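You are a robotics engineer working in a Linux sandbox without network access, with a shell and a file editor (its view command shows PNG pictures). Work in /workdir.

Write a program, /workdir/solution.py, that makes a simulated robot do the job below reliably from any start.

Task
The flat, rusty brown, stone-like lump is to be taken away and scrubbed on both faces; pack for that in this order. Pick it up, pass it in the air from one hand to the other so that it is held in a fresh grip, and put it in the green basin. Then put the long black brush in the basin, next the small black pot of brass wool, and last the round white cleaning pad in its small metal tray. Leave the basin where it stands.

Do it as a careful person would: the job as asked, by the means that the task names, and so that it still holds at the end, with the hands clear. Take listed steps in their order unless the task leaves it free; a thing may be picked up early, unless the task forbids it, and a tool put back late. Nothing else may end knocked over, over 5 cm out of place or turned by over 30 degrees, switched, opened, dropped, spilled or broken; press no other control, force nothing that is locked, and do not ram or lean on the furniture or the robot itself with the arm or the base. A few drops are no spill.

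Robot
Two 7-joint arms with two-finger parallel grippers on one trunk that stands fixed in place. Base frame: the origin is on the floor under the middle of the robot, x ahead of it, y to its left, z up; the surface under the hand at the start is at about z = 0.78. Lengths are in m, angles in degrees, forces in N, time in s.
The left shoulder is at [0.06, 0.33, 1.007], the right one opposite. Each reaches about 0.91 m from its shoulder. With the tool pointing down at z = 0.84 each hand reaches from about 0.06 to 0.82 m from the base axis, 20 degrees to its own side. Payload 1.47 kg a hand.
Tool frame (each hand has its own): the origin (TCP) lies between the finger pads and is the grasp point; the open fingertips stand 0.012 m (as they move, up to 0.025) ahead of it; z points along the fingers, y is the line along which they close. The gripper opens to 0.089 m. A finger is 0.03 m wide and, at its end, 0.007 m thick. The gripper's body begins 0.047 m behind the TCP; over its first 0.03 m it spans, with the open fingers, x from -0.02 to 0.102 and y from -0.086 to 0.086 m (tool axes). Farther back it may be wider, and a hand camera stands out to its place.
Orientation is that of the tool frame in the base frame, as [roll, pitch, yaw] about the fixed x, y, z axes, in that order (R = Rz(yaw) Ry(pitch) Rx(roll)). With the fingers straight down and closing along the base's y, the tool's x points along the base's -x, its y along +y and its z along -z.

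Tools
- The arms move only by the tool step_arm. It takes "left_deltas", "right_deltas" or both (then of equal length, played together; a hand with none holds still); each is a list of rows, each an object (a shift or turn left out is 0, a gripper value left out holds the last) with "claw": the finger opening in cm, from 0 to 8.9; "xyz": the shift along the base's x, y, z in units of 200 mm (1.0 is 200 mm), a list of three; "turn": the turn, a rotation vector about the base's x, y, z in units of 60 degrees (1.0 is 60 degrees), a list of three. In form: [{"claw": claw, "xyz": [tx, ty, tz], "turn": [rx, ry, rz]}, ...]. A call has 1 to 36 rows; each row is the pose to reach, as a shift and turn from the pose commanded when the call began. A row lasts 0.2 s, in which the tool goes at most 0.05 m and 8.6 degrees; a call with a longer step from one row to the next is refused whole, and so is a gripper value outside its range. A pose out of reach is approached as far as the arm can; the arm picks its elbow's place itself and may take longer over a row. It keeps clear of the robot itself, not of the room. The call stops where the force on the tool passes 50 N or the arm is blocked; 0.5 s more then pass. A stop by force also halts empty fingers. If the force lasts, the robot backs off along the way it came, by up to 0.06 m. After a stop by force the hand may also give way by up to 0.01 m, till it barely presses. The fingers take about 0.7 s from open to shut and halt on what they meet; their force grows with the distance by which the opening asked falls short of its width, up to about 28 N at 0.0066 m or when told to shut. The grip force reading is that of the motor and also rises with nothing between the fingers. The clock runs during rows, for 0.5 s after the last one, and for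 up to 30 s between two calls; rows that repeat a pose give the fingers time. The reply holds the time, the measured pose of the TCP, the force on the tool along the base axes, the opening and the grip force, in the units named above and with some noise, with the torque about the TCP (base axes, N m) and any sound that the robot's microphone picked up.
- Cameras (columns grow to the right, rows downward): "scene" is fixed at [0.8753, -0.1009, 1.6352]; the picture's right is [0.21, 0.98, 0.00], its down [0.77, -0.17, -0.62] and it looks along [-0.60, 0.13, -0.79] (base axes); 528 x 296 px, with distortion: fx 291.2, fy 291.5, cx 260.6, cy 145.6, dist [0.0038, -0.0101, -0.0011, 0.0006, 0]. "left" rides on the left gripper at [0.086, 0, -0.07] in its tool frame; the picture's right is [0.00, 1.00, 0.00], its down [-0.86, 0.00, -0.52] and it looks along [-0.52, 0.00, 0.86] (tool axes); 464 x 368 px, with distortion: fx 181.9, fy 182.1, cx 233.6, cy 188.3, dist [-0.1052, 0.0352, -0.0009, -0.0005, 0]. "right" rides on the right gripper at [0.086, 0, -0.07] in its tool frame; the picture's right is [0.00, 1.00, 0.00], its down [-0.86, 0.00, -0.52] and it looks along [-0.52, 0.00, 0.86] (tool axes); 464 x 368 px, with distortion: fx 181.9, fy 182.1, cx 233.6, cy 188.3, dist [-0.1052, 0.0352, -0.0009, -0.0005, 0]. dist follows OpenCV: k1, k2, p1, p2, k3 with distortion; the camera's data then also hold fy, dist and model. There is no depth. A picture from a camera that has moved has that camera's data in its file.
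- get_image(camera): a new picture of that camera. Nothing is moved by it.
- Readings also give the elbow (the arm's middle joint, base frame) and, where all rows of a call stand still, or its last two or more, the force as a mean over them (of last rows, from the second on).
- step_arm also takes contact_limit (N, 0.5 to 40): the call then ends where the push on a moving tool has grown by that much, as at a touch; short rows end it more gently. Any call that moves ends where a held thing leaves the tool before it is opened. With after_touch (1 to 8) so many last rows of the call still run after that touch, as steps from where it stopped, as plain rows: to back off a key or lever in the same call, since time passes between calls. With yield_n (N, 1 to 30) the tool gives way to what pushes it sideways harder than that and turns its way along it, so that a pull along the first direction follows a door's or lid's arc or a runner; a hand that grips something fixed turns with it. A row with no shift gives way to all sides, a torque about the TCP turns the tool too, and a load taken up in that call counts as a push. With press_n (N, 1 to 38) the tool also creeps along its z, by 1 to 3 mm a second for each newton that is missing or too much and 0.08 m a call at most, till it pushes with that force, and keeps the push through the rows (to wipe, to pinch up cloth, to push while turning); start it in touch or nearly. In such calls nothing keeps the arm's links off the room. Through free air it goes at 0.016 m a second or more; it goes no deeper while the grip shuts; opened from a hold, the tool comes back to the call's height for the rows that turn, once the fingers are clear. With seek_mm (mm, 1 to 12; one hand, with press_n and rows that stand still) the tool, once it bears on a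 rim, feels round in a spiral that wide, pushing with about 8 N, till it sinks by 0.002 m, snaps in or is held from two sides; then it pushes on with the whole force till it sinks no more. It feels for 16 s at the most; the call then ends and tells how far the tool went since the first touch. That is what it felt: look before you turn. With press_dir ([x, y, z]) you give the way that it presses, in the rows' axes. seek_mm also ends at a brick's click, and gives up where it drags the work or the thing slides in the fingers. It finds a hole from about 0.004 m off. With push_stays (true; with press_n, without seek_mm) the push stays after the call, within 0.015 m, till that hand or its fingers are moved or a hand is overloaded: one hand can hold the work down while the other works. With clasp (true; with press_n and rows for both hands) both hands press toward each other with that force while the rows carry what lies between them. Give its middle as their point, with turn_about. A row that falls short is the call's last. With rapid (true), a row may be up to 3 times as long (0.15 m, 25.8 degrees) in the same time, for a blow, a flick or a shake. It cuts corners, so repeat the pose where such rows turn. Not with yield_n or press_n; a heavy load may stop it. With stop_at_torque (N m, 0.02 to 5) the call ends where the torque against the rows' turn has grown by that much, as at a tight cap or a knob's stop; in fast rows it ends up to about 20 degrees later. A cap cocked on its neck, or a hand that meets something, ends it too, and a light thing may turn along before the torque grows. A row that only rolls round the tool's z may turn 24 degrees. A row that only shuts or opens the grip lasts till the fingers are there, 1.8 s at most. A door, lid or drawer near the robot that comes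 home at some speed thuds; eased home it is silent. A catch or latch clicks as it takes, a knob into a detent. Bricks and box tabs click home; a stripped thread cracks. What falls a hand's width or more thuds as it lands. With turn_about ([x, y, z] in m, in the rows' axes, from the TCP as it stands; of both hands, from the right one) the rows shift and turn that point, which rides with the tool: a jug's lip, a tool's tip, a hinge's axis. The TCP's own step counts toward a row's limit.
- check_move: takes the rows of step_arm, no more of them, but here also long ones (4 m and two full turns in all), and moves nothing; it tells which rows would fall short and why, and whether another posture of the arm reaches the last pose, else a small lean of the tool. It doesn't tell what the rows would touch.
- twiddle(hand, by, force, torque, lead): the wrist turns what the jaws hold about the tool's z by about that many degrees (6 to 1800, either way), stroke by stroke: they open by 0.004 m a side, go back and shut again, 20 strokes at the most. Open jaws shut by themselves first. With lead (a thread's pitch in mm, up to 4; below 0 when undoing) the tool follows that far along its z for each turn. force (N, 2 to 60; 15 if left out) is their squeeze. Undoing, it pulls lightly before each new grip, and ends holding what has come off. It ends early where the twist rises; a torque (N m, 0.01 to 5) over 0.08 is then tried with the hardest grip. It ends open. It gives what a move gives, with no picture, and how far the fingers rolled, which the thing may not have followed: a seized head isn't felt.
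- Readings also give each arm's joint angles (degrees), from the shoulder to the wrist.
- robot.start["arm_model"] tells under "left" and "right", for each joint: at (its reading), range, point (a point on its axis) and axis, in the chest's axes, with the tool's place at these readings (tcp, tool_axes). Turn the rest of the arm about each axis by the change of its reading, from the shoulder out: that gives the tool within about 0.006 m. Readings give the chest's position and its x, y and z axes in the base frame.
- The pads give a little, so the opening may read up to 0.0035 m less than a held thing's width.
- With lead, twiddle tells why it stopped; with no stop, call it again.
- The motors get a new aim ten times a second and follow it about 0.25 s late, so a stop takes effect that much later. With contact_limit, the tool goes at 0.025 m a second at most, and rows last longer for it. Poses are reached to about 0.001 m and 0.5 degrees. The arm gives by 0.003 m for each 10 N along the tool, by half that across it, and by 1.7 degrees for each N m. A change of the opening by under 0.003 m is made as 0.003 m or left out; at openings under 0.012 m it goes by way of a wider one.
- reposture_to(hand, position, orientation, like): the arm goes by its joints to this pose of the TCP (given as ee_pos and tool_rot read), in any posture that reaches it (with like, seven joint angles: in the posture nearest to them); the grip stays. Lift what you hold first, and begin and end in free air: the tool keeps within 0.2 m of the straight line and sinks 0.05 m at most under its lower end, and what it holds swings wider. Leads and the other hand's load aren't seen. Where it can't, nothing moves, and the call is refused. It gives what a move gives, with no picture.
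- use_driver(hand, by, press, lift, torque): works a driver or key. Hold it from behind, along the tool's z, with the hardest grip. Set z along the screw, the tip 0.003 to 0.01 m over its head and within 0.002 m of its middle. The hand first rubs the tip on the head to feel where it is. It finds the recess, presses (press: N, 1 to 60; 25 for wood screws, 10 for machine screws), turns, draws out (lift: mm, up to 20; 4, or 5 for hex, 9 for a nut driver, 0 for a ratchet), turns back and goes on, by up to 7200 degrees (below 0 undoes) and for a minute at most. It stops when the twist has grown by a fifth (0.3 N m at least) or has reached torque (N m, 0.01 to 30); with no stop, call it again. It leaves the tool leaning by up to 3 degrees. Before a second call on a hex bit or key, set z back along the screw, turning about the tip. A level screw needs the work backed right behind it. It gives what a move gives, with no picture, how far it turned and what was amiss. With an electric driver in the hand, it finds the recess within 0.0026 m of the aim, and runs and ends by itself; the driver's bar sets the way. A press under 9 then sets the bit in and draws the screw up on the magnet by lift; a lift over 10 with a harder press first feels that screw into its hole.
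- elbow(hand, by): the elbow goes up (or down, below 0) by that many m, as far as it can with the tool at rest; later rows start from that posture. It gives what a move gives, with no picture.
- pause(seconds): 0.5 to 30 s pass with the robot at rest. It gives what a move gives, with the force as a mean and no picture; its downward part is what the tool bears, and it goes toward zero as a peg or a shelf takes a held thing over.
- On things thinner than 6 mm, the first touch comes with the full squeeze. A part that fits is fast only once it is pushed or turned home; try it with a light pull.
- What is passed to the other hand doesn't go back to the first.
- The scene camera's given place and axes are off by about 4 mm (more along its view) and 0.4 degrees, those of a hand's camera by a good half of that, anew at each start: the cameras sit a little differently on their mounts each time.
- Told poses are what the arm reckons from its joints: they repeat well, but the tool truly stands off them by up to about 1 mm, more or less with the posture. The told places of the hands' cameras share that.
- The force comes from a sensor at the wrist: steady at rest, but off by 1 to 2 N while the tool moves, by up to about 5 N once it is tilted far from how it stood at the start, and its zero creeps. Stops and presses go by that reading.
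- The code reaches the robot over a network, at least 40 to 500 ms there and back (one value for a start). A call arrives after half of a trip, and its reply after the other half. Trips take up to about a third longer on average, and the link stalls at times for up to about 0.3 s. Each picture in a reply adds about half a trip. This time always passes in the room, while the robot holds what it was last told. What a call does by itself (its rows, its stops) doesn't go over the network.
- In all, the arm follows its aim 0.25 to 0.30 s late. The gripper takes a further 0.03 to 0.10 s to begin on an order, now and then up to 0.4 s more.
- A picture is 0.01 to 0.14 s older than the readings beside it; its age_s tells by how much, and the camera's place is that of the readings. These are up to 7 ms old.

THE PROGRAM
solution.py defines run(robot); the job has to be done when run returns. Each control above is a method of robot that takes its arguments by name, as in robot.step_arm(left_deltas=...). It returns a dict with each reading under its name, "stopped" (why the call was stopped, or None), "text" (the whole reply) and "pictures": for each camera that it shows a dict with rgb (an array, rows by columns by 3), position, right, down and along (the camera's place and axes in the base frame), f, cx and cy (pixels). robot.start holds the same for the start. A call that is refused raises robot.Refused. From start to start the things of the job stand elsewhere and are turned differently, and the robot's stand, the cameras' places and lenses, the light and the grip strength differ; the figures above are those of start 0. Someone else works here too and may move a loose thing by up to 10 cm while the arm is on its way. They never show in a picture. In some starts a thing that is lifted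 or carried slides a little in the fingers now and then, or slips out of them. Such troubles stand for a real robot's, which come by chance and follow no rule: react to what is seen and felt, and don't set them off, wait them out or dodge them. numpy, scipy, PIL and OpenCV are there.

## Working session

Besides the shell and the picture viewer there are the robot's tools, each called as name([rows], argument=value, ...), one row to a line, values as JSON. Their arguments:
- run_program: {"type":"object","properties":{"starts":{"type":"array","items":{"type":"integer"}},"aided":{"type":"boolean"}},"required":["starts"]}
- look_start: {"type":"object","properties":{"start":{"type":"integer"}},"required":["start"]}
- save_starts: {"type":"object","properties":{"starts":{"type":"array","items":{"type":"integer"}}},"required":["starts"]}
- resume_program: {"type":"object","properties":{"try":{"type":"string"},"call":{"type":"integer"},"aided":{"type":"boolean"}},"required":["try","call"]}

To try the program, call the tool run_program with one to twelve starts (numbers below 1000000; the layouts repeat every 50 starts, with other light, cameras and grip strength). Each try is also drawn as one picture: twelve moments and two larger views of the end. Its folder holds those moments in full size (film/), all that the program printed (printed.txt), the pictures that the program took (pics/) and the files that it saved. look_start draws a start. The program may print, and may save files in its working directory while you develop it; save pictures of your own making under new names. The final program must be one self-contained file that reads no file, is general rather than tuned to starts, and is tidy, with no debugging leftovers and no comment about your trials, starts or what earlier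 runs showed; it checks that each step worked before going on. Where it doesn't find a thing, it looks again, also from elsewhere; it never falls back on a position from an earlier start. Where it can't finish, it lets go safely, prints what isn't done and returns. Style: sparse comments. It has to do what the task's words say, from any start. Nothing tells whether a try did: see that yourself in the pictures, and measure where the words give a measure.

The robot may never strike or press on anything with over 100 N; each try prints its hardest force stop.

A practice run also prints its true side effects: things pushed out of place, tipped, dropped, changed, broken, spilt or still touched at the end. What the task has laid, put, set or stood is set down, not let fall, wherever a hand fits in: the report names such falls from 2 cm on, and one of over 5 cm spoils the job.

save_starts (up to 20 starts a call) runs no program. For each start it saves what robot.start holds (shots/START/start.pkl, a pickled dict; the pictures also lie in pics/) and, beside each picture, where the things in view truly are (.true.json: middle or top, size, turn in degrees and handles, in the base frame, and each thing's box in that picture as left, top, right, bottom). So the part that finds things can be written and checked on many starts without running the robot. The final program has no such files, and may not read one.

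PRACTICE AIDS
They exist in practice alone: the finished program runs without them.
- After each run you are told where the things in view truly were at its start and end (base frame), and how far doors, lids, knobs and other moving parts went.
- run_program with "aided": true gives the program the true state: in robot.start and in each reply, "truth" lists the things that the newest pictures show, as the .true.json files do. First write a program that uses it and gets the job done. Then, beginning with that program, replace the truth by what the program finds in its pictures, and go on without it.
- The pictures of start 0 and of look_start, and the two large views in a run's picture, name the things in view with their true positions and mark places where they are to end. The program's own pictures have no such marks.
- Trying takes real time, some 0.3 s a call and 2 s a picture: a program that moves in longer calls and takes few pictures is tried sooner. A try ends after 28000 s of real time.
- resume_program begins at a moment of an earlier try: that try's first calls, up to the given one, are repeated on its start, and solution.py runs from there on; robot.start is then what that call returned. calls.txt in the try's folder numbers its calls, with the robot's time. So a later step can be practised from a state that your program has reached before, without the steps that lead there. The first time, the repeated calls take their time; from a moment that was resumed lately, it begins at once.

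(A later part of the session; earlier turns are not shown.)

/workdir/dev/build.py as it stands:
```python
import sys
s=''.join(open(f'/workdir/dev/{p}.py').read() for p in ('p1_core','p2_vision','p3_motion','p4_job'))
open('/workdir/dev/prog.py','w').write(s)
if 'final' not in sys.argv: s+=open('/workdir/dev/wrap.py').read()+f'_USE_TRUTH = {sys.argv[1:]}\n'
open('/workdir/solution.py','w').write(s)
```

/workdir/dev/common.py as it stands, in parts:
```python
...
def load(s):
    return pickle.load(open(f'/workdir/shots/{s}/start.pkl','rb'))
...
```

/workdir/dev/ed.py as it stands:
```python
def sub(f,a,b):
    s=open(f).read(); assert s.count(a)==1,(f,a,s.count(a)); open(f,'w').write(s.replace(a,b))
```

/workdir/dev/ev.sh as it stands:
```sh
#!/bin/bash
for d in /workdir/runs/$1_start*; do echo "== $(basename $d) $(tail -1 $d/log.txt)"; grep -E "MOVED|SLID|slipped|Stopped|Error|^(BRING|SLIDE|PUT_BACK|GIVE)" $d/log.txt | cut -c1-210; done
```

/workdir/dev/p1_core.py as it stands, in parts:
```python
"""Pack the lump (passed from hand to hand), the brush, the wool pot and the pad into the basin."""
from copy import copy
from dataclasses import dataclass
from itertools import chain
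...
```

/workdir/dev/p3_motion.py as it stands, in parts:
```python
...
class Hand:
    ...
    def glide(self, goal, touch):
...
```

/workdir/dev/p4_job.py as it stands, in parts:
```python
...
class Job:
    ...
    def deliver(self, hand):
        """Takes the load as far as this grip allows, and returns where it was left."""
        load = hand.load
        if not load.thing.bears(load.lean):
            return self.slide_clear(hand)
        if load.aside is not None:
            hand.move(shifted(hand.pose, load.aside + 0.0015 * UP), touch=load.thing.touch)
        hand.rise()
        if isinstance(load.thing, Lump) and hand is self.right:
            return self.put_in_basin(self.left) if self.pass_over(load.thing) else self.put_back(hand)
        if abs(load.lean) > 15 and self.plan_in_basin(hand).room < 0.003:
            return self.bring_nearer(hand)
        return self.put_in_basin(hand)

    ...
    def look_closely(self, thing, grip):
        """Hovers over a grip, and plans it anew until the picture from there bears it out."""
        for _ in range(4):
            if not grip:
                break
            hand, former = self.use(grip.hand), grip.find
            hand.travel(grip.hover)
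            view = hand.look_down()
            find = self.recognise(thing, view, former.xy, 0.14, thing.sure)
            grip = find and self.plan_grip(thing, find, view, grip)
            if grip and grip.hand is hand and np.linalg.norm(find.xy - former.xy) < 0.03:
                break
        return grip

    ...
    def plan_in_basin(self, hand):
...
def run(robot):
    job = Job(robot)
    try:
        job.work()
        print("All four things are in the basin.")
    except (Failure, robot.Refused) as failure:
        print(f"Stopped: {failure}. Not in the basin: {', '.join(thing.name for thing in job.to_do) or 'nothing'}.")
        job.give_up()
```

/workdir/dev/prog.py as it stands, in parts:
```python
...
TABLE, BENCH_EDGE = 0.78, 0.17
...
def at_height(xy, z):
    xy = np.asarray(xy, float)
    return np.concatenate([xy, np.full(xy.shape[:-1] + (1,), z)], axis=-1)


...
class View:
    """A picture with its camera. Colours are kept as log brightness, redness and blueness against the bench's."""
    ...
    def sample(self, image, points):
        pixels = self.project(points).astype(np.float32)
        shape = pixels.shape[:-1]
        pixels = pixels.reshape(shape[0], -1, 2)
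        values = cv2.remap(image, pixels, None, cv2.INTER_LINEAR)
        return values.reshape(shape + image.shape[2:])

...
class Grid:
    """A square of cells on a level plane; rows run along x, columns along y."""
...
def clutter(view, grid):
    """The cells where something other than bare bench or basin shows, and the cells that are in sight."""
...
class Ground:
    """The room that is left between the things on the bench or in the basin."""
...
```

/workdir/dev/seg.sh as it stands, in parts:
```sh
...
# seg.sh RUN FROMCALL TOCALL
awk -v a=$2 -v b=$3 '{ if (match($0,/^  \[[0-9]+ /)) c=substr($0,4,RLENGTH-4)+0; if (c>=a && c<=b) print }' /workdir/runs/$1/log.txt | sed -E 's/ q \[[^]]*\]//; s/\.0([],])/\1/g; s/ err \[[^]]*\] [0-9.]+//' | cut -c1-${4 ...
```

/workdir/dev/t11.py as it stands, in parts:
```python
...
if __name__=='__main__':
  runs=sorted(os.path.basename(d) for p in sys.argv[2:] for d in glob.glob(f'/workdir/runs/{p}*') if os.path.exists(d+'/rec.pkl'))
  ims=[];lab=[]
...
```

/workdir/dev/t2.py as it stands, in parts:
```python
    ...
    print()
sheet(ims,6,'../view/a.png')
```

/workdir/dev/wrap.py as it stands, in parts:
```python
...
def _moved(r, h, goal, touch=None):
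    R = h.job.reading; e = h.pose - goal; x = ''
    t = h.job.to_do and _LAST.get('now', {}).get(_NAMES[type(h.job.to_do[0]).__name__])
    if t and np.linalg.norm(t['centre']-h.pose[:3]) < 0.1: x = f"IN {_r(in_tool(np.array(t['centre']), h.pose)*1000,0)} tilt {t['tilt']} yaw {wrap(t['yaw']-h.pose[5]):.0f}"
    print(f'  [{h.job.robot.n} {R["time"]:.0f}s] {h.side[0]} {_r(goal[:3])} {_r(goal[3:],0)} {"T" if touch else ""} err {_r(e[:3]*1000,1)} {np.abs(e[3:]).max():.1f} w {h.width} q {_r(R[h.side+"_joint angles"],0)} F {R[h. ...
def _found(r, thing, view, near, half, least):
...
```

```bash
cd /workdir/runs; grep -E "^  \[[0-9]+ [0-9]+s\] l" 034_start394/log.txt | sed -E 's/\.0([],])/\1/g; s/ err \[[^]]*\] [0-9.]+ w [0-9.]+//; s/ F \[.*//' | awk 'NR%2==0' | cut -c1-120; cat ../dev/kin.py | head -60
```

```text
  [7 18s] l [0.32, 0.47, 1.1] [0, 0, 28]  q [-27, -35, -1, 126, -0, 89, 0]
  [22 61s] l [0.368, -0.023, 0.985] [0, -75, -0]  q [3, -11, 23, 149, 102, 66, -47]
  [26 67s] l [0.368, -0.108, 0.96] [-0, -76, -1]  q [9, 3, 30, 139, 113, 54, -56]
  [33 85s] l [0.368, -0.176, 0.965] [-0, -76, -1]  q [15, 11, 34, 128, 118, 45, -57]
  [36 91s] l [0.386, 0.077, 0.965] [0, -48, 0]  q [-3, -21, 20, 147, 67, 59, -24]
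  [38 102s] l [0.386, 0.077, 0.81] [0, -48, 0] T q [-1, 4, 22, 148, 83, 43, -51]
  [40 108s] l [0.386, 0.133, 0.856] [-0, -48, -0]  q [-7, -6, 16, 152, 72, 53, -46]
  [42 115s] l [0.373, 0.138, 1.02] [0, 0, -31]  q [-9, -27, 34, 129, 15, 74, -14]
  [47 126s] l [0.664, 0.022, 0.935] [0, -0, -86]  q [9, 52, 39, 52, -30, 83, -47]
  [51 137s] l [0.668, 0.019, 0.845] [0, -0, -86] T q [6, 57, 40, 60, -34, 73, -44]
  [54 142s] l [0.664, 0.021, 0.935] [0, -0, -86]  q [8, 53, 40, 52, -31, 84, -47]
  [58 148s] l [0.676, 0.045, 0.935] [0, -0, -87]  q [7, 53, 40, 50, -31, 84, -50]
  [61 157s] l [0.681, 0.043, 0.835] [0, -0, -86]  q [5, 58, 37, 60, -33, 72, -48]
  [65 165s] l [0.682, 0.043, 0.845] [-0, 0, -86]  q [5, 58, 39, 58, -34, 74, -47]
  [67 174s] l [0.335, 0.16, 0.995] [0, 0, -91]  q [-16, -40, 38, 139, 24, 75, -83]
  [71 186s] l [0.335, 0.16, 0.854] [0, 0, -91] T q [-18, -28, 52, 154, 29, 48, -82]
  [74 195s] l [0.336, 0.16, 0.935] [0, 0, -92]  q [-16, -37, 43, 147, 27, 65, -83]
  [78 204s] l [0.654, 0.137, 0.935] [0, -0, -60]  q [-128, -44, 126, 76, 35, 77, -60]
  [82 213s] l [0.657, 0.137, 0.852] [0, -0, -60] T q [-128, -48, 130, 82, 38, 67, -63]
  [85 220s] l [0.655, 0.137, 0.812] [0, -0, -60] T q [-128, -51, 132, 84, 41, 63, -65]
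  [89 230s] l [0.39, 0.176, 0.935] [0, 0, -31]  q [-36, -33, 55, 140, 30, 64, -31]
  [92 238s] l [0.39, 0.176, 0.86] [0, 0, -31] T q [-42, -26, 67, 146, 32, 50, -31]
  [95 246s] l [0.39, 0.177, 0.935] [0, 0, -31]  q [-36, -34, 55, 139, 30, 65, -32]
  [99 255s] l [0.841, 0.161, 0.935] [47, -17, -20]  q [-144, -50, 147, 75, 76, 21, -60]
  [103 265s] l [0.91, 0.136, 0.847] [42, -15, -20] T q [-158, -84, 139, 26, 62, 34, -28]
  [106 272s] l [0.91, 0.136, 0.807] [42, -15, -20] T q [-165, -89, 162, 19, 35, 29, -21]
  [110 285s] l [0.448, 0.156, 0.935] [44, -9, -11]  q [-77, 18, 128, 152, 86, -39, -64]
  [113 293s] l [0.448, 0.156, 0.856] [44, -9, -11] T q [-83, -5, 123, 166, 33, -33, -4]
  [116 301s] l [0.448, 0.155, 0.935] [44, -9, -11]  q [-91, -14, 127, 166, 15, -37, 14]
import numpy as np
from scipy.spatial.transform import Rotation as Rot
def turn(axis, deg):
    a=np.radians(deg); x,y,z=axis
    K=np.array([[0,-z,y],[z,0,-x],[-y,x,0]])
    return np.eye(3)+np.sin(a)*K+(1-np.cos(a))*K@K
class Arm:
    def __init__(s,start,h):
        m=start['arm_model'][h]; C=np.array(start['chest axes']).T; o=np.array(start['chest position'])
        s.at=np.array(m['at']); s.lo,s.hi=np.array(m['range']).T
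        s.pt=np.array(m['point'])@C.T+o; ax=np.array(m['axis'])@C.T; s.ax=ax/np.linalg.norm(ax,axis=1)[:,None]
        s.tcp=C@m['tcp']+o; s.R=Rot.from_matrix(C@np.array(m['tool_axes']).T).as_matrix()
    def fk(s,q):
        R=np.eye(3); t=np.zeros(3); P=[];A=[]
        for p,a,d in zip(s.pt,s.ax,q-s.at):
            P.append(R@p+t); A.append(R@a); M=turn(a,d); t=t+R@(p-M@p); R=R@M
        return R@s.tcp+t,R@s.R,np.array(P),np.array(A)
    def ik(s,p,R,q,bias=None,it=60):
        q=np.array(q,float)
        for i in range(it):
            p0,R0,P,A=s.fk(q)
            e=np.r_[p-p0,0.3*Rot.from_matrix(R@R0.T).as_rotvec()]
            J=np.vstack([np.cross(A,p0-P).T,0.3*A.T])
            Ji=J.T@np.linalg.inv(J@J.T+2e-4*np.eye(6))
            dq=np.degrees(Ji@e)
            if bias is not None and i<it-15: dq+=(np.eye(7)-Ji@J)@(bias-q)*0.3
            dq*=min(1,20/max(1e-9,np.abs(dq).max()))
            q=np.clip(q+dq,s.lo+3,s.hi-3)
        return q,np.linalg.norm(e)
```

```bash
cd /workdir/runs; python - <<'E'
import re,glob,math
for f in sorted(glob.glob('0[0-9][0-9]_*/log.txt')):
    mode=None; seen=[]
    for l in open(f):
        if l[0]!=' ': mode=l.split()[0]
        m=re.match(r'  \[(\d+) \S+\] (\w) (\[[^]]*\]) (\[[^]]*\]) T.* q (\[[^]]*\])',l)
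        if m and mode in('PUT_IN_BASIN','BRING_NEARER'):
            a=eval(m.group(4)); p=eval(m.group(3))
            if math.hypot(a[0],a[1])>18 and abs(a[1]+48)>1 and p[2]<0.82 and f>'012':
                print(f.split('/')[0][:3],f.split('/')[0][9:],mode[:3],m.group(2),p,[int(x) for x in a],[int(x) for x in eval(m.group(5))])
E
cat > /workdir/solution.py <<'E'
import numpy as np
def show(r): print(r['left_ee_pos'], r['left_tool_rot'], r['left_joint angles'], r['left_elbow'], r['stopped'])
def run(robot):
    show(robot.start)
    rows=[{'xyz':[0,0,k*0.1]} for k in range(1,7)]
    print(robot.check_move(left_deltas=rows)['text'][:900])
    r=robot.step_arm(left_deltas=rows); show(r)
    try:
        r=robot.elbow(hand='left',by=0.1); show(r); print(r['text'][:200])
    except robot.Refused as e: print('refused',e)
    r=robot.step_arm(left_deltas=rows[:5]); show(r)
E
```

```text
017 19 BRI l [0.726, 0.209, 0.8] [17, -36, -64] [-4, 43, 9, 91, 51, 38, -102]
017 22 BRI l [0.692, 0.216, 0.799] [18, -9, -25] [-11, 36, 22, 105, -15, 23, -8]
017 4 BRI r [0.669, 0.158, 0.798] [28, 53, 63] [20, 57, 26, 75, 96, 10, -129]
017 9 BRI l [0.691, 0.117, 0.8] [17, -11, -31] [-133, -44, 145, 96, 50, 35, -46]
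018 4 BRI r [0.408, -0.359, 0.796] [30, 46, 57] [57, -54, -102, 160, 3, 20, -105]
018 44 PUT l [0.453, 0.149, 0.8] [39, -23, -31] [-136, -18, 152, 163, -22, -47, 11]
018 9 PUT l [0.408, 0.092, 0.8] [25, -1, -2] [-52, -30, 103, 151, 54, 11, 3]
019 111 PUT l [0.407, 0.142, 0.8] [20, -2, -6] [-3, -4, 30, 157, -32, 9, 53]
027 109 PUT l [0.407, 0.09, 0.799] [25, -1, -2] [-54, -16, 95, 155, -5, 4, 48]
027 111 PUT l [0.407, 0.142, 0.798] [20, -2, -6] [-49, -23, 93, 155, 54, 12, -11]
027 122 PUT l [0.407, 0.183, 0.798] [20, -3, -8] [-51, -61, 88, 155, 88, 48, -38]
027 135 PUT l [0.403, 0.196, 0.798] [19, 4, 12] [-48, -34, 88, 158, 58, 20, 1]
027 139 PUT l [0.402, 0.142, 0.8] [25, -2, -6] [-45, -19, 92, 160, 49, 2, -5]
027 142 PUT l [0.407, 0.142, 0.797] [20, -2, -6] [-35, -7, 65, 159, -16, 6, 41]
027 144 PUT l [0.445, 0.157, 0.798] [42, -17, -21] [-57, -45, 98, 154, 143, 30, -101]
028 109 PUT l [0.411, 0.082, 0.799] [24, -5, -12] [-54, -28, 105, 149, 67, 11, -19]
028 122 PUT l [0.407, 0.182, 0.798] [20, 1, 2] [-37, -14, 69, 162, 13, 7, 23]
028 135 PUT l [0.404, 0.196, 0.799] [20, 1, 2] [-38, -17, 73, 163, 34, 8, 5]
029 204 BRI r [0.391, -0.365, 0.796] [29, 46, 57] [53, -49, -99, 162, 12, 23, -113]
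029 219 PUT l [0.451, 0.198, 0.799] [36, -17, -24] [-126, -13, 133, 165, -30, -39, 18]
029 241 PUT l [0.32, 0.16, 0.802] [-13, -27, -116] [28, -8, -11, 157, 42, 45, -132]
030 304 BRI r [0.39, -0.365, 0.796] [30, 46, 57] [52, -52, -100, 162, 5, 23, -108]
030 309 PUT l [0.411, 0.059, 0.799] [23, -9, -22] [-57, -28, 109, 146, 75, 12, -35]
030 311 PUT l [0.403, 0.146, 0.798] [20, -2, -6] [-48, -26, 92, 155, 61, 15, -16]
030 322 PUT l [0.407, 0.189, 0.798] [20, 4, 12] [-49, -32, 89, 157, 57, 20, 1]
030 339 PUT l [0.402, 0.142, 0.799] [25, 2, 4] [-47, -28, 96, 157, 55, 9, 4]
030 342 PUT l [0.403, 0.143, 0.799] [20, -2, -6] [-29, -9, 60, 160, -10, 7, 36]
031 359 PUT l [0.406, 0.052, 0.798] [24, -5, -12] [-52, -36, 105, 145, 70, 17, -16]
032 369 PUT l [0.45, 0.198, 0.8] [36, -17, -24] [-133, -12, 142, 166, -25, -38, 13]
033 382 PUT l [0.455, 0.179, 0.8] [34, 10, 16] [-65, -34, 110, 153, 59, 0, 10]
034 394 PUT l [0.448, 0.156, 0.799] [44, -9, -11] [-99, -21, 133, 166, 8, -41, 22]
```

resume_program(try="034_start394", call=115, aided=true)

```text
start 394: the program ran to its end; ended at 306 s after 4 calls; force stops 0; side effects: none; picture: runs/035_start394/film.png
truly, at the start (base frame, m): rusty scrap iron lump middle [0.425, -0.091, 0.792], turned 86.0 degrees; basin top [0.39, 0.13, 0.784], turned 90.0 degrees; flux brush middle [0.67, -0.015, 0.789], turned 94.0 degrees; brass wool tip cleaner middle [0.655, 0.139, 0.795], turned 23.0 degrees; alcohol pad middle [0.914, 0.135, 0.787], turned -3.0 degrees; basin middle [0.39, 0.13, 0.833], turned 90.0 degrees; lid middle [0.57, -0.07, 0.798], turned 90.0 degrees; insulating tape middle [0.55, -0.165, 0.789], turned 90.0 degrees; rosin tin middle [0.57, -0.07, 0.79], turned 90.0 degrees; solder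 reel middle [0.616, 0.027, 0.794], turned 70.0 degrees; tube neck board middle [0.585, -0.281, 0.789], turned 90.0 degrees; soldering station middle [0.594, 0.38, 0.83], turned 90.0 degrees
truly, at the end (base frame, m): rusty scrap iron lump middle [0.393, 0.074, 0.796], turned 31.0 degrees; basin top [0.39, 0.13, 0.784], turned 90.0 degrees; flux brush middle [0.335, 0.13, 0.793], turned 89.0 degrees; brass wool tip cleaner middle [0.388, 0.178, 0.799], turned 51.0 degrees; alcohol pad middle [0.454, 0.155, 0.791], turned 5.0 degrees; basin middle [0.39, 0.13, 0.833], turned 90.0 degrees; soldering iron middle [0.623, 0.23, 0.825], turned -180.0 degrees; cross screwdriver middle [0.28, -0.45, 0.795], turned 90.0 degrees; soldering iron stand middle [0.63, 0.23, 0.807], turned 90.0 degrees; solder reel middle [0.616, 0.027, 0.794], turned 70.0 degrees; soldering station middle [0.594, 0.38, 0.83], turned 90.0 degrees; lid middle [0.57, -0.07, 0.798], turned 90.0 degrees; rosin tin middle [0.57, -0.07, 0.79], turned 90.0 degrees; soldering station switch middle [0.661, 0.344, 0.814], turned to -12.0 degrees (shut -12.0, open 12.0); temperature dial middle [0.669, 0.398, 0.813], turned to 0.0 degrees (shut 0.0, open 270.0); insulating tape middle [0.55, -0.165, 0.789], turned 90.0 degrees
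truly, parts that move: soldering station switch turns from -12 (shut) to 12 (open) degrees: -12 at the start, -12 to -12 on the way, -12 at the end; temperature dial turns from 0 (shut) to 270 (open) degrees: 0 at the start, 0 to 0 on the way, 0 at the end
[0.4483, 0.1557, 0.8108] [179.6, -45.0, -11.2] [-22.1, 37.4, 63.7, 158.9, 45.1, -62.5, -35.0] [0.2599, 0.3602, 1.2259] None
every row is in reach
[0.447, 0.156, 0.9303] [179.7, -44.7, -11.2] [-63.3, 25.8, 115.9, 152.6, 82.0, -46.9, -63.7] [0.1499, 0.4049, 1.2811] None
[0.4485, 0.1557, 0.9305] [179.8, -44.7, -11.2] [-78.2, 17.0, 128.7, 152.8, 84.2, -37.4, -61.4] [0.1113, 0.3749, 1.2968] None
time: 303.5
left_ee_pos: [0.4485, 0.1557, 0.9305]
left_tool_rot: [179.8, -44.7, -11.2]
left_contact_force: [-0.5, 1.5, 1.1]
left_torque: [-0.06, 0.1, -0.06]
left_gripper_width: 0.0634
left_gripper_for
[0.4483, 0.1559, 1.0306] [179.7, -44.7, -11.2] [-77.5, 28.5, 134.1, 136.0, 108.1, -51.0, -94.4] [0.12, 0.4271, 1.2822] None
```

```bash
cat > /workdir/solution.py <<'E'
import numpy as np
def show(n,r): print(n, np.round(r['left_ee_pos'],3).tolist(), np.round(r['left_joint angles']).astype(int).tolist(), np.round(r['left_elbow'],2).tolist(), (r['stopped'] or '')[:260])
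def run(robot):
    z0=robot.start['left_ee_pos'][2]
    r=robot.start
    def to(z,r):
        d=(z-r['left_ee_pos'][2])/0.2
        return robot.step_arm(left_deltas=[{'xyz':[0,0,d*s]} for s in (0.07,0.2,0.45,0.7,0.88,0.97,1,1)])
    for by in (0.1, 0.1, 0.03):
        try: r=robot.elbow(hand='left',by=by); show('elbow',r)
        except robot.Refused as e: print('refused',e)
        r=to(0.935,r); show('up',r)
        for k in range(4):
            if not r['stopped']: break
            try: r=robot.elbow(hand='left',by=(-0.05,0.05)[k%2]); show(' elbow',r)
            except robot.Refused as e: print('refused',e)
            r=to(0.935,r); show(' again',r)
        r=to(z0+0.002,r); show('down',r)
E
```

```text
(no output)
```

resume_program(try="034_start394", call=115, aided=true)

```text
start 394: the program ran to its end; ended at 319 s after 9 calls; force stops 0; side effects: none; picture: runs/036_start394/film.png
truly, at the start (base frame, m): rusty scrap iron lump middle [0.425, -0.091, 0.792], turned 86.0 degrees; basin top [0.39, 0.13, 0.784], turned 90.0 degrees; flux brush middle [0.67, -0.015, 0.789], turned 94.0 degrees; brass wool tip cleaner middle [0.655, 0.139, 0.795], turned 23.0 degrees; alcohol pad middle [0.914, 0.135, 0.787], turned -3.0 degrees; basin middle [0.39, 0.13, 0.833], turned 90.0 degrees; lid middle [0.57, -0.07, 0.798], turned 90.0 degrees; insulating tape middle [0.55, -0.165, 0.789], turned 90.0 degrees; rosin tin middle [0.57, -0.07, 0.79], turned 90.0 degrees; solder reel middle [0.616, 0.027, 0.794], turned 70.0 degrees; tube neck board middle [0.585, -0.281, 0.789], turned 90.0 degrees; soldering station middle [0.594, 0.38, 0.83], turned 90.0 degrees
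truly, at the end (base frame, m): rusty scrap iron lump middle [0.393, 0.074, 0.796], turned 31.0 degrees; flux brush middle [0.335, 0.13, 0.793], turned 89.0 degrees; brass wool tip cleaner middle [0.388, 0.178, 0.799], turned 51.0 degrees; alcohol pad middle [0.454, 0.155, 0.791], turned 5.0 degrees; basin middle [0.39, 0.13, 0.833], turned 90.0 degrees; soldering iron stand middle [0.63, 0.23, 0.807], turned 90.0 degrees; soldering iron middle [0.623, 0.23, 0.825], turned -180.0 degrees; solder reel middle [0.616, 0.027, 0.794], turned 70.0 degrees; lid middle [0.57, -0.07, 0.798], turned 90.0 degrees; rosin tin middle [0.57, -0.07, 0.79], turned 90.0 degrees; soldering station middle [0.594, 0.38, 0.83], turned 90.0 degrees; soldering station switch middle [0.661, 0.344, 0.814], turned to -12.0 degrees (shut -12.0, open 12.0); cross screwdriver middle [0.28, -0.45, 0.795], turned 90.0 degrees; temperature dial middle [0.669, 0.398, 0.813], turned to 0.0 degrees (shut 0.0, open 270.0); insulating tape middle [0.55, -0.165, 0.789], turned 90.0 degrees; capacitor discharger middle [0.727, -0.019, 0.787], turned 102.0 degrees
truly, parts that move: soldering station switch turns from -12 (shut) to 12 (open) degrees: -12 at the start, -12 to -12 on the way, -12 at the end; temperature dial turns from 0 (shut) to 270 (open) degrees: 0 at the start, 0 to 0 on the way, 0 at the end
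elbow [0.448, 0.156, 0.81] [15, 18, 24, 163, 32, -48, -8] [0.19, 0.27, 1.27] 
up [0.448, 0.156, 0.935] [7, -14, 39, 151, 98, -16, -66] [0.02, 0.3, 1.3] 
down [0.448, 0.155, 0.813] [15, 17, 25, 163, 34, -47, -10] [0.18, 0.28, 1.27] 
elbow [0.448, 0.155, 0.813] [15, 17, 25, 163, 34, -47, -10] [0.18, 0.28, 1.27] 
up [0.448, 0.156, 0.935] [8, -14, 39, 152, 94, -17, -63] [0.02, 0.3, 1.3] 
down [0.448, 0.156, 0.813] [17, 17, 23, 163, 33, -47, -9] [0.18, 0.27, 1.27] 
elbow [0.448, 0.156, 0.813] [17, 17, 23, 163, 33, -47, -9] [0.18, 0.27, 1.27] 
up [0.448, 0.156, 0.935] [7, -14, 39, 152, 94, -16, -63] [0.02, 0.3, 1.3] 
down [0.448, 0.155, 0.813] [15, 17, 25, 163, 34, -47, -9] [0.18, 0.27, 1.27]
```

```bash
cd /workdir/dev; python - <<'E'
from ed import sub
sub('p4_job.py','''        if abs(load.lean) > 15 and self.plan_in_basin(hand).room < 0.003:
''','''        if abs(load.lean) > 30 or abs(load.lean) > 15 and self.plan_in_basin(hand).room < 0.003:
''')
sub('p4_job.py','''Not in the basin: {''','''Left undone: {''')
sub('p3_motion.py','''        for _ in range(4):
            stopped = self.glide(goal, touch)
            if not stopped or "left the tool" not in stopped:
                return not stopped
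        return False
''','''        for elbow in (0.05, -0.05, -0.05, 0.1, 0.05):
            stopped = self.glide(goal, touch) or ""
            if "near the robot" in stopped:
                with suppress(self.job.robot.Refused):
                    self.job.reading = self.job.robot.elbow(hand=self.side, by=elbow)
            elif "left the tool" not in stopped:
                return not stopped
        return False
''')
sub('p1_core.py','''from copy import copy
''','''from contextlib import suppress
from copy import copy
''')
sub('wrap.py','''{(r or "")[:70]}''','''{(r or "")[:(170 if "blocked" in (r or "") else 70)]}''')
E
python build.py
```

```text
(no output)
```

run_program(starts=[444,419,432,494,469,482], aided=true)

```text
start 444: the program ran to its end; ended at 333 s after 135 calls; force stops 0; side effects: none; picture: runs/037_start444/film.png
truly, at the start (base frame, m): rusty scrap iron lump middle [0.425, -0.091, 0.792], turned 86.0 degrees; basin top [0.39, 0.13, 0.784], turned 90.0 degrees; flux brush middle [0.67, -0.015, 0.789], turned 94.0 degrees; brass wool tip cleaner middle [0.655, 0.139, 0.795], turned 23.0 degrees; alcohol pad middle [0.914, 0.135, 0.787], turned -3.0 degrees; basin middle [0.39, 0.13, 0.833], turned 90.0 degrees; lid middle [0.57, -0.07, 0.798], turned 90.0 degrees; insulating tape middle [0.55, -0.165, 0.789], turned 90.0 degrees; soldering iron middle [0.623, 0.23, 0.825], turned -180.0 degrees; rosin tin middle [0.57, -0.07, 0.79], turned 90.0 degrees; soldering station middle [0.594, 0.38, 0.83], turned 90.0 degrees; solder reel middle [0.616, 0.027, 0.794], turned 70.0 degrees; soldering iron stand middle [0.63, 0.23, 0.807], turned 90.0 degrees
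truly, at the end (base frame, m): rusty scrap iron lump middle [0.389, 0.081, 0.796], turned 33.0 degrees; basin top [0.39, 0.13, 0.784], turned 90.0 degrees; flux brush middle [0.337, 0.138, 0.793], turned 79.0 degrees; brass wool tip cleaner middle [0.398, 0.179, 0.799], turned 40.0 degrees; alcohol pad middle [0.46, 0.142, 0.791], turned 178.0 degrees; cross screwdriver middle [0.28, -0.45, 0.795], turned 90.0 degrees; soldering station plug middle [0.57, 0.653, 0.88], turned 0.0 degrees; soldering station middle [0.594, 0.38, 0.83], turned 90.0 degrees; soldering station cord middle [0.564, 0.56, 0.794]; anode cap middle [0.595, -0.445, 0.787], turned 90.0 degrees; basin middle [0.39, 0.13, 0.833], turned 90.0 degrees; tube neck board middle [0.585, -0.281, 0.789], turned 90.0 degrees
truly, parts that move: temperature dial turns from 0 (shut) to 270 (open) degrees: 0 at the start, 0 to 0 on the way, 0 at the end; soldering station switch turns from -12 (shut) to 12 (open) degrees: -12 at the start, -12 to -12 on the way, -12 at the end; lighter lever slides from 0 (shut) to 3 (open) mm: -0 at the start, -0 to -0 on the way, -0 at the end
All four things are in the basin.
cpu 11 s pics 28 calls 135

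start 419: the program ran to its end; ended at 426 s after 169 calls; force stops 0; side effects: none; picture: runs/037_start419/film.png
truly, at the start (base frame, m): rusty scrap iron lump middle [0.287, -0.169, 0.792], turned -171.0 degrees; basin top [0.39, 0.18, 0.784], turned 90.0 degrees; flux brush middle [0.67, 0.035, 0.789], turned 94.0 degrees; brass wool tip cleaner middle [0.621, 0.189, 0.795], turned -106.0 degrees; alcohol pad middle [0.913, 0.188, 0.787], turned 13.0 degrees; basin middle [0.39, 0.18, 0.833], turned 90.0 degrees; insulating tape middle [0.55, -0.115, 0.789], turned 90.0 degrees; lid middle [0.57, -0.02, 0.798], turned 90.0 degrees; rosin tin middle [0.57, -0.02, 0.79], turned 90.0 degrees; tube neck board middle [0.585, -0.231, 0.789], turned 90.0 degrees; soldering iron middle [0.623, 0.28, 0.825], turned -180.0 degrees; solder reel middle [0.616, 0.077, 0.794], turned 70.0 degrees
truly, at the end (base frame, m): rusty scrap iron lump middle [0.388, 0.132, 0.796], turned 39.0 degrees; basin top [0.39, 0.18, 0.784], turned 90.0 degrees; flux brush middle [0.334, 0.187, 0.793], turned 86.0 degrees; brass wool tip cleaner middle [0.389, 0.229, 0.799], turned 170.0 degrees; alcohol pad middle [0.397, -0.191, 0.808], turned 22.0 degrees; cross screwdriver middle [0.28, -0.4, 0.795], turned 90.0 degrees; soldering station middle [0.594, 0.43, 0.83], turned 90.0 degrees; soldering station plug middle [0.57, 0.703, 0.88], turned 0.0 degrees; basin middle [0.39, 0.18, 0.833], turned 90.0 degrees; soldering station cord middle [0.564, 0.61, 0.794]; anode cap middle [0.595, -0.395, 0.787], turned 90.0 degrees
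truly, parts that move: soldering station switch turns from -12 (shut) to 12 (open) degrees: -12 at the start, -12 to -12 on the way, -12 at the end; temperature dial turns from 0 (shut) to 270 (open) degrees: 0 at the start, 0 to 0 on the way, 0 at the end; lighter lever slides from 0 (shut) to 3 (open) mm: -0 at the start, -0 to -0 on the way, -0 at the end
the rusty lump slipped from the right hand; fetching it again
the cleaning pad slipped from the left hand; fetching it again
Stopped: the cleaning pad could not be found in reach. Left undone: cleaning pad.
cpu 15 s pics 44 calls 169

start 432: the program ran to its end; ended at 358 s after 143 calls; force stops 0; side effects: none; picture: runs/037_start432/film.png
truly, at the start (base frame, m): rusty scrap iron lump middle [0.348, -0.112, 0.792], turned -93.0 degrees; basin top [0.39, 0.18, 0.784], turned 90.0 degrees; flux brush middle [0.67, 0.035, 0.789], turned 94.0 degrees; brass wool tip cleaner middle [0.651, 0.182, 0.795], turned -44.0 degrees; alcohol pad middle [0.908, 0.274, 0.787], turned 90.0 degrees; basin middle [0.39, 0.18, 0.833], turned 90.0 degrees; insulating tape middle [0.55, -0.115, 0.789], turned 90.0 degrees; lid middle [0.57, -0.02, 0.798], turned 90.0 degrees; soldering station middle [0.594, 0.43, 0.83], turned 90.0 degrees; rosin tin middle [0.57, -0.02, 0.79], turned 90.0 degrees; tube neck board middle [0.585, -0.231, 0.789], turned 90.0 degrees; soldering iron middle [0.623, 0.28, 0.825], turned -180.0 degrees; soldering iron stand middle [0.63, 0.28, 0.807], turned 90.0 degrees; solder reel middle [0.616, 0.077, 0.794], turned 70.0 degrees; soldering station switch middle [0.661, 0.394, 0.814], turned to -12.0 degrees (shut -12.0, open 12.0); cross screwdriver middle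 [0.28, -0.4, 0.795], turned 90.0 degrees
truly, at the end (base frame, m): rusty scrap iron lump middle [0.394, 0.131, 0.796], turned -139.0 degrees; basin top [0.39, 0.18, 0.784], turned 90.0 degrees; flux brush middle [0.337, 0.185, 0.793], turned 85.0 degrees; brass wool tip cleaner middle [0.388, 0.228, 0.799], turned -18.0 degrees; alcohol pad middle [0.456, 0.192, 0.791], turned -83.0 degrees; cross screwdriver middle [0.28, -0.4, 0.795], turned 90.0 degrees; soldering station middle [0.594, 0.43, 0.83], turned 90.0 degrees; soldering station plug middle [0.57, 0.703, 0.88], turned 0.0 degrees; basin middle [0.39, 0.18, 0.833], turned 90.0 degrees; soldering station cord middle [0.564, 0.61, 0.794]; anode cap middle [0.595, -0.395, 0.787], turned 90.0 degrees; tube screw middle [0.62, -0.632, 0.837], turned 99.0 degrees; degaussing lead middle [0.649, -0.506, 0.8]
truly, parts that move: soldering station switch turns from -12 (shut) to 12 (open) degrees: -12 at the start, -12 to -12 on the way, -12 at the end; temperature dial turns from 0 (shut) to 270 (open) degrees: 0 at the start, 0 to 0 on the way, 0 at the end; bench power supply switch turns from -12 (shut) to 12 (open) degrees: -12 at the start, -12 to -12 on the way, -12 at the end
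All four things are in the basin.
cpu 12 s pics 31 calls 143

start 494: the program ran to its end; ended at 399 s after 166 calls; force stops 0; side effects: none; picture: runs/037_start494/film.png
truly, at the start (base frame, m): rusty scrap iron lump middle [0.425, -0.091, 0.792], turned 86.0 degrees; basin top [0.39, 0.13, 0.784], turned 90.0 degrees; flux brush middle [0.67, -0.015, 0.789], turned 94.0 degrees; brass wool tip cleaner middle [0.655, 0.139, 0.795], turned 23.0 degrees; alcohol pad middle [0.914, 0.135, 0.787], turned -3.0 degrees; basin middle [0.39, 0.13, 0.833], turned 90.0 degrees; insulating tape middle [0.55, -0.165, 0.789], turned 90.0 degrees; lid middle [0.57, -0.07, 0.798], turned 90.0 degrees; rosin tin middle [0.57, -0.07, 0.79], turned 90.0 degrees; soldering station middle [0.594, 0.38, 0.83], turned 90.0 degrees; soldering iron middle [0.623, 0.23, 0.825], turned -180.0 degrees
truly, at the end (base frame, m): rusty scrap iron lump middle [0.391, 0.072, 0.796], turned 33.0 degrees; basin top [0.39, 0.13, 0.784], turned 90.0 degrees; flux brush middle [0.335, 0.129, 0.793], turned 88.0 degrees; brass wool tip cleaner middle [0.388, 0.178, 0.799], turned 47.0 degrees; alcohol pad middle [0.456, 0.141, 0.791], turned 76.0 degrees; cross screwdriver middle [0.28, -0.45, 0.795], turned 90.0 degrees; soldering station plug middle [0.57, 0.653, 0.88], turned 0.0 degrees; soldering station middle [0.594, 0.38, 0.83], turned 90.0 degrees; soldering station cord middle [0.564, 0.56, 0.794]; anode cap middle [0.595, -0.445, 0.787], turned 90.0 degrees; basin middle [0.39, 0.13, 0.833], turned 90.0 degrees; tube neck board middle [0.585, -0.281, 0.789], turned 90.0 degrees
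truly, parts that move: soldering station switch turns from -12 (shut) to 12 (open) degrees: -12 at the start, -12 to -12 on the way, -12 at the end; temperature dial turns from 0 (shut) to 270 (open) degrees: 0 at the start, 0 to 0 on the way, 0 at the end; lighter lever slides from 0 (shut) to 3 (open) mm: -0 at the start, -0 to -0 on the way, -0 at the end
the cleaning pad slipped from the left hand; fetching it again
All four things are in the basin.
cpu 13 s pics 35 calls 166

start 469: the program ran to its end; ended at 350 s after 144 calls; force stops 0; side effects: none; picture: runs/037_start469/film.png
truly, at the start (base frame, m): rusty scrap iron lump middle [0.287, -0.169, 0.792], turned -171.0 degrees; basin top [0.39, 0.18, 0.784], turned 90.0 degrees; flux brush middle [0.67, 0.035, 0.789], turned 94.0 degrees; brass wool tip cleaner middle [0.621, 0.189, 0.795], turned -106.0 degrees; alcohol pad middle [0.913, 0.188, 0.787], turned 13.0 degrees; basin middle [0.39, 0.18, 0.833], turned 90.0 degrees; insulating tape middle [0.55, -0.115, 0.789], turned 90.0 degrees; lid middle [0.57, -0.02, 0.798], turned 90.0 degrees; rosin tin middle [0.57, -0.02, 0.79], turned 90.0 degrees; tube neck board middle [0.585, -0.231, 0.789], turned 90.0 degrees; solder reel middle [0.616, 0.078, 0.794], turned 70.0 degrees
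truly, at the end (base frame, m): rusty scrap iron lump middle [0.39, 0.121, 0.796], turned 28.0 degrees; basin top [0.39, 0.18, 0.784], turned 90.0 degrees; flux brush middle [0.335, 0.184, 0.793], turned 85.0 degrees; brass wool tip cleaner middle [0.388, 0.227, 0.799], turned -90.0 degrees; alcohol pad middle [0.457, 0.191, 0.791], turned -147.0 degrees; cross screwdriver middle [0.28, -0.4, 0.795], turned 90.0 degrees; soldering station middle [0.594, 0.43, 0.83], turned 90.0 degrees; soldering station plug middle [0.57, 0.703, 0.88], turned 0.0 degrees; basin middle [0.39, 0.18, 0.833], turned 90.0 degrees; soldering station cord middle [0.564, 0.61, 0.794]; anode cap middle [0.595, -0.395, 0.787], turned 90.0 degrees
truly, parts that move: soldering station switch turns from -12 (shut) to 12 (open) degrees: -12 at the start, -12 to -12 on the way, -12 at the end; temperature dial turns from 0 (shut) to 270 (open) degrees: 0 at the start, 0 to 0 on the way, 0 at the end; lighter lever slides from 0 (shut) to 3 (open) mm: -0 at the start, -0 to -0 on the way, -0 at the end
All four things are in the basin.
cpu 13 s pics 31 calls 144

start 482: the program ran to its end; ended at 369 s after 134 calls; force stops 0; side effects: none; picture: runs/037_start482/film.png
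truly, at the start (base frame, m): rusty scrap iron lump middle [0.348, -0.112, 0.792], turned -93.0 degrees; basin top [0.39, 0.18, 0.784], turned 90.0 degrees; flux brush middle [0.67, 0.035, 0.789], turned 94.0 degrees; brass wool tip cleaner middle [0.651, 0.182, 0.795], turned -44.0 degrees; alcohol pad middle [0.908, 0.274, 0.787], turned 90.0 degrees; basin middle [0.39, 0.18, 0.833], turned 90.0 degrees; insulating tape middle [0.55, -0.115, 0.789], turned 90.0 degrees; lid middle [0.57, -0.02, 0.798], turned 90.0 degrees; rosin tin middle [0.57, -0.02, 0.79], turned 90.0 degrees; tube neck board middle [0.585, -0.231, 0.789], turned 90.0 degrees
truly, at the end (base frame, m): rusty scrap iron lump middle [0.391, 0.138, 0.796], turned -145.0 degrees; basin top [0.39, 0.18, 0.784], turned 90.0 degrees; flux brush middle [0.342, 0.189, 0.793], turned 76.0 degrees; brass wool tip cleaner middle [0.411, 0.227, 0.799], turned -52.0 degrees; alcohol pad middle [0.463, 0.167, 0.791], turned -96.0 degrees; cross screwdriver middle [0.28, -0.4, 0.795], turned 90.0 degrees; soldering station middle [0.594, 0.43, 0.83], turned 90.0 degrees; soldering station plug middle [0.57, 0.703, 0.88], turned 0.0 degrees; basin middle [0.39, 0.18, 0.833], turned 90.0 degrees; soldering station cord middle [0.564, 0.61, 0.794]; anode cap middle [0.595, -0.395, 0.787], turned 90.0 degrees; degaussing lead middle [0.649, -0.506, 0.8]
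truly, parts that move: temperature dial turns from 0 (shut) to 270 (open) degrees: 0 at the start, 0 to 0 on the way, 0 at the end; soldering station switch turns from -12 (shut) to 12 (open) degrees: -12 at the start, -12 to -12 on the way, -12 at the end; bench power supply switch turns from -12 (shut) to 12 (open) degrees: -12 at the start, -12 to -12 on the way, -12 at the end
All four things are in the basin.
cpu 11 s pics 28 calls 134
```

```bash
cd /workdir/dev; ./ev.sh 037 | grep -v "neck board\|battery" | cut -c1-200; for s in 419 494; do echo == $s; awk '/^PACK cleaning/{f=1} f' ../runs/037_start$s/log.txt | sed -E 's/ q \[[^]]*\]//; s/\.0([],])/\1/g; s/ err \[[^]]*\] [0-9.]+//' | cut -c1-170 | sed -n '12,40p'; done
```

```text
== 037_start419 cpu 15 s pics 44 calls 169
  SLID call 19 t 44-48 right rusty lump [2.0, 0.0, 8.0] -> [-18.0, 2.0, 167.0] tilt 0 -> 0 z 0.792 w 0.0422 stopped in row 21 (right hand): the held thing left the tool; the commanded pose is now th
  SLID call 20 t 48-53 right rusty lump [-18.0, 2.0, 167.0] -> [32.0, 61.0, 155.0] tilt 0 -> 0 z 0.792 w 0.0 
the rusty lump slipped from the right hand; fetching it again
  SLID call 74 t 186-188 left black brush [34.0, 0.0, 17.0] -> [33.0, 0.0, 19.0] tilt 0 -> 3 z 0.828 w 0.0118 
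BRING_NEARER cleaning pad
  SLID call 121 t 302-305 left cleaning pad [-10.0, -0.0, 18.0] -> [-94.0, 2.0, 139.0] tilt 18 -> 85 z 0.808 w 0.0 stopped in row 7 (left hand): the held thing left the tool; the commanded pose is now
the cleaning pad slipped from the left hand; fetching it again
Stopped: the cleaning pad could not be found in reach. Left undone: cleaning pad.
GIVE_UP cleaning pad
== 037_start432 cpu 12 s pics 31 calls 143
BRING_NEARER cleaning pad
  MOVED call 119 alcohol pad [0.42, -0.221, 0.787] -> [0.377, -0.251, 0.787] d 0.052 yaw 23.0 -> 22.0 tilt 0
== 037_start444 cpu 11 s pics 28 calls 135
BRING_NEARER cleaning pad
== 037_start469 cpu 13 s pics 31 calls 144
  MOVED call 11 rusty scrap iron lump [0.287, -0.169, 0.792] -> [0.348, -0.241, 0.792] d 0.094 yaw -171.0 -> -170.0 tilt 0
BRING_NEARER cleaning pad
== 037_start482 cpu 11 s pics 28 calls 134
BRING_NEARER cleaning pad
== 037_start494 cpu 13 s pics 35 calls 166
BRING_NEARER cleaning pad
  MOVED call 124 alcohol pad [0.42, -0.219, 0.787] -> [0.462, -0.269, 0.787] d 0.065 yaw -50.0 -> -50.0 tilt 0
  SLID call 139 t 326-328 left cleaning pad [-4.0, -1.0, 18.0] -> [-18.0, 2.0, 120.0] tilt 0 -> 0 z 0.787 w 0.0 stopped in row 5 (left hand): the held thing left the tool; the commanded pose is now th
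the cleaning pad slipped from the left hand; fetching it again
== 419
  [111 282s] l [0.91, 0.188, 0.847] [39, -7, -10] T w 0.0703 F [-0.1, 0.3, -0.1] IN [-36, -0, 48] tilt 0 yaw 23 
  MOVED call 112 battery [1.1, 0.288, 0.787] -> [1.1, 0.362, 0.787] d 0.074 yaw 170.0 -> -175.0 tilt 15
  pic 24 left close_on call 112
  find cleaning pad pic 24 score 0.97 [0.913, 0.187] ang 0 roll 0.0 ERR [0.2, -1.2] yaw -13.0 tilt 0
  [113 284s] l [0.91, 0.187, 0.837] [39, -7, -10]  w 0.0703 F [0, 0.2, -0.3] IN [-30, -1, 40] tilt 0 yaw 23 
  [114 288s] l [0.91, 0.187, 0.807] [39, -7, -10] T w 0.0703 F [-0.3, 0.1, 0.2] IN [-10, -1, 17] tilt 0 yaw 23 
  squeeze left 0.0548 22.6 [-0.3, 0.2, 0.2]
  [117 293s] l [0.91, 0.187, 0.848] [39, -7, -10]  w 0.0548 F [-0.1, 0.4, -0.6] IN [-11, -0, 18] tilt 0 yaw 24 
  MOVED call 118 battery [1.1, 0.362, 0.787] -> [1.1, 0.288, 0.787] d 0.074 yaw -175.0 -> 170.0 tilt 15
  [118 295s] l [0.905, 0.188, 0.935] [39, -7, -10]  w 0.0548 F [0, 0, -0.4] IN [-11, -0, 18] tilt 0 yaw 24 
BRING_NEARER cleaning pad
  [119 302s] l [0.391, -0.175, 1.023] [12, -18, -57]  w 0.0548 F [0, 0.1, -0.4] IN [-10, -0, 18] tilt 18 yaw 25 
  pic 25 left survey call 120
  place [0.419, -0.216, 0.807] [9, -39, -77] rel [0.03, -0.4] room 0.021
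  SLID call 121 t 302-305 left cleaning pad [-10, -0, 18] -> [-94, 2, 139] tilt 18 -> 85 z 0.808 w 0.0 stopped in row 7 (left hand): the held thing left the tool; the com
the cleaning pad slipped from the left hand; fetching it again
PICK cleaning pad
  [123 313s] l [0.32, 0.47, 1.1] [0, 0, 28]  w 0.0888 F [0.1, 0.4, 0.1]  
  [124 317s] r [0.356, -0.217, 1.023] [21, 8, 21]  w 0.0888 F [0.7, -0.4, 0.7]  
  pic 26 right survey call 125
  find cleaning pad pic 26 none [0.397, -0.191, 0.808]
  find cleaning pad pic 26 none [0.397, -0.191, 0.808]
  [126 320s] r [0.357, -0.139, 1.023] [19, 12, 33]  w 0.0888 F [0.7, -0.7, 0.1]  
  pic 27 right survey call 127
  find cleaning pad pic 27 none [0.397, -0.191, 0.808]
  find cleaning pad pic 27 none [0.397, -0.191, 0.808]
  [128 325s] r [0.32, -0.47, 1.1] [0, 0, -28]  w 0.0888 F [0.4, -0.3, 0.2]  
  [129 328s] l [0.372, 0.188, 1.02] [0, 0, -24]  w 0.0888 F [0.1, 0.2, -0.1]  
  pic 28 left study_basin call 130
== 494
  [102 239s] l [0.91, 0.135, 0.847] [42, -15, -20] T w 0.0703 F [-0.4, 0, 0.5] IN [-39, -1, 45] tilt 0 yaw 17 
  MOVED call 103 battery [1.1, 0.238, 0.787] -> [1.1, 0.312, 0.787] d 0.074 yaw 170.0 -> -175.0 tilt 15
  pic 22 left close_on call 103
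  find cleaning pad pic 22 score 1.00 [0.915, 0.133] ang 0 roll 0.0 ERR [1, -2.2] yaw 3.0 tilt 0
  [104 241s] l [0.911, 0.134, 0.837] [42, -15, -20]  w 0.0703 F [-0.4, 0, 0.5] IN [-33, -2, 38] tilt 0 yaw 17 
  [105 244s] l [0.911, 0.134, 0.807] [42, -15, -20] T w 0.0703 F [-0.2, -0.1, 0.5] IN [-10, -2, 18] tilt 0 yaw 17 
  squeeze left 0.0556 27.6 [-0.3, -0.1, 0.5]
  MOVED call 108 battery [1.1, 0.312, 0.787] -> [1.1, 0.238, 0.787] d 0.074 yaw -175.0 -> 170.0 tilt 15
  [108 250s] l [0.908, 0.135, 0.935] [42, -15, -20]  w 0.0556 F [-0.2, 0.1, 0.1] IN [-11, -1, 18] tilt 0 yaw 16 
BRING_NEARER cleaning pad
  [109 256s] l [0.391, -0.175, 1.023] [12, -18, -57]  w 0.0556 F [-0.4, 0, -0.1] IN [-10, -1, 19] tilt 23 yaw 18 
  pic 23 left survey call 110
  place [0.417, -0.214, 0.807] [18, -41, -67] rel [0.03, -0.348] room 0.021
  [111 260s] l [0.417, -0.214, 0.935] [18, -41, -67]  w 0.0556 F [-0.5, 0.2, 0.2] IN [-10, -0, 18] tilt 0 yaw 17 
  [112 265s] l [0.417, -0.214, 0.852] [18, -41, -67] T w 0.0556 F [-0.4, 0.1, 0.1] IN [-10, -0, 18] tilt 0 yaw 17 
  [113 270s] l [0.417, -0.214, 0.795] [18, -41, -67] T w 0.0556 F [-0.4, 0, 1] IN [-10, -0, 18] tilt 0 yaw 17 stopped in row 21 (left hand): the force on the tool changed
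  [115 274s] l [0.417, -0.213, 0.935] [18, -41, -67]  w 0.0632 F [-0.3, -0.1, 0.4]  
PICK cleaning pad
  [116 280s] l [0.32, 0.47, 1.1] [0, 0, 28]  w 0.0632 F [-0.3, -0.2, 0.6]  
  [117 284s] r [0.369, -0.236, 1.023] [21, 6, 17]  w 0.0888 F [-0.5, 0.2, 0]  
  pic 24 right survey call 118
  find cleaning pad pic 24 score 1.00 [0.421, -0.218] ang 0 roll 0.0 ERR [1, 1] yaw 50.0 tilt 0
  grip ('left', [0.421, -0.218, 0.802], [0, -0, -60], False)
  [119 288s] r [0.32, -0.47, 1.1] [0, 0, -28]  w 0.0888 F [0, 0.6, -0.3]  
  [120 293s] l [0.421, -0.218, 0.935] [0, -0, -60]  w 0.0632 F [-0.2, -0.2, 0.5]  
  pic 25 left look_closely call 121
  find cleaning pad pic 25 score 1.00 [0.421, -0.221] ang 0 roll 0.0 ERR [1, -2] yaw 50.0 tilt 0
  grip ('left', [0.421, -0.221, 0.802], [0, -0, -60], False)
CLOSE_ON cleaning pad
```

```bash
cd /workdir/dev; cat t13.py | head -30; cat > t18.py <<'E'
import pickle,glob,sys
from prog import *
tiles=[]
for d in sorted(glob.glob('../runs/034_*')):
    R=pickle.load(open(d+'/rec.pkl','rb'))
    r=[r for r in R if r['cam']=='scene' and r['thing']=='Pad'][0]
    v=View.__new__(View); v.__dict__.update(r['view']); v.rgb=v.rgb.astype('f4'); v.clear=v.clear.astype('f4')
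    g=Grid([0.42,-0.22],0.32,0.002)
    taken,seen=clutter(v,g)
    im=v.sample(v.rgb,at_height(g.xy,TABLE+0.01)).astype('u1')
    e=(taken|~seen); edge=e^ndimage.binary_erosion(e); im[edge]=(255,0,255)
    G=Ground(g,e); room=np.where(np.abs(g.xy-[0.42,-0.22]).max(-1)<0.14,G.room,0)
    cv2.putText(im,'%s %.3f'%(d[-3:],room.max()),(3,14),0,0.5,(255,255,0))
    tiles.append(im[::-1,::-1].copy() if 0 else im)
cv2.imwrite('../view/a.png',np.vstack([np.hstack(tiles[i:i+4]) for i in (0,4,8)])[...,::-1])
E
python t18.py
```

```text
from rec import *
import sys,glob,os
for run in sys.argv[1:]:
    V=recs(run)
    out=[]
    for v in V:
        if v.meta['cam']=='scene':
            t=v.meta['known'].get('basin')
            f=find_basin(v, np.array(t['centre'][:2]) if t else np.array([.45,0]), 0.2)
            out.append((v.id, round(f.score,2), np.round((f.xy-t['centre'][:2])*1000).tolist() if t else None))
    print(run,out)
```

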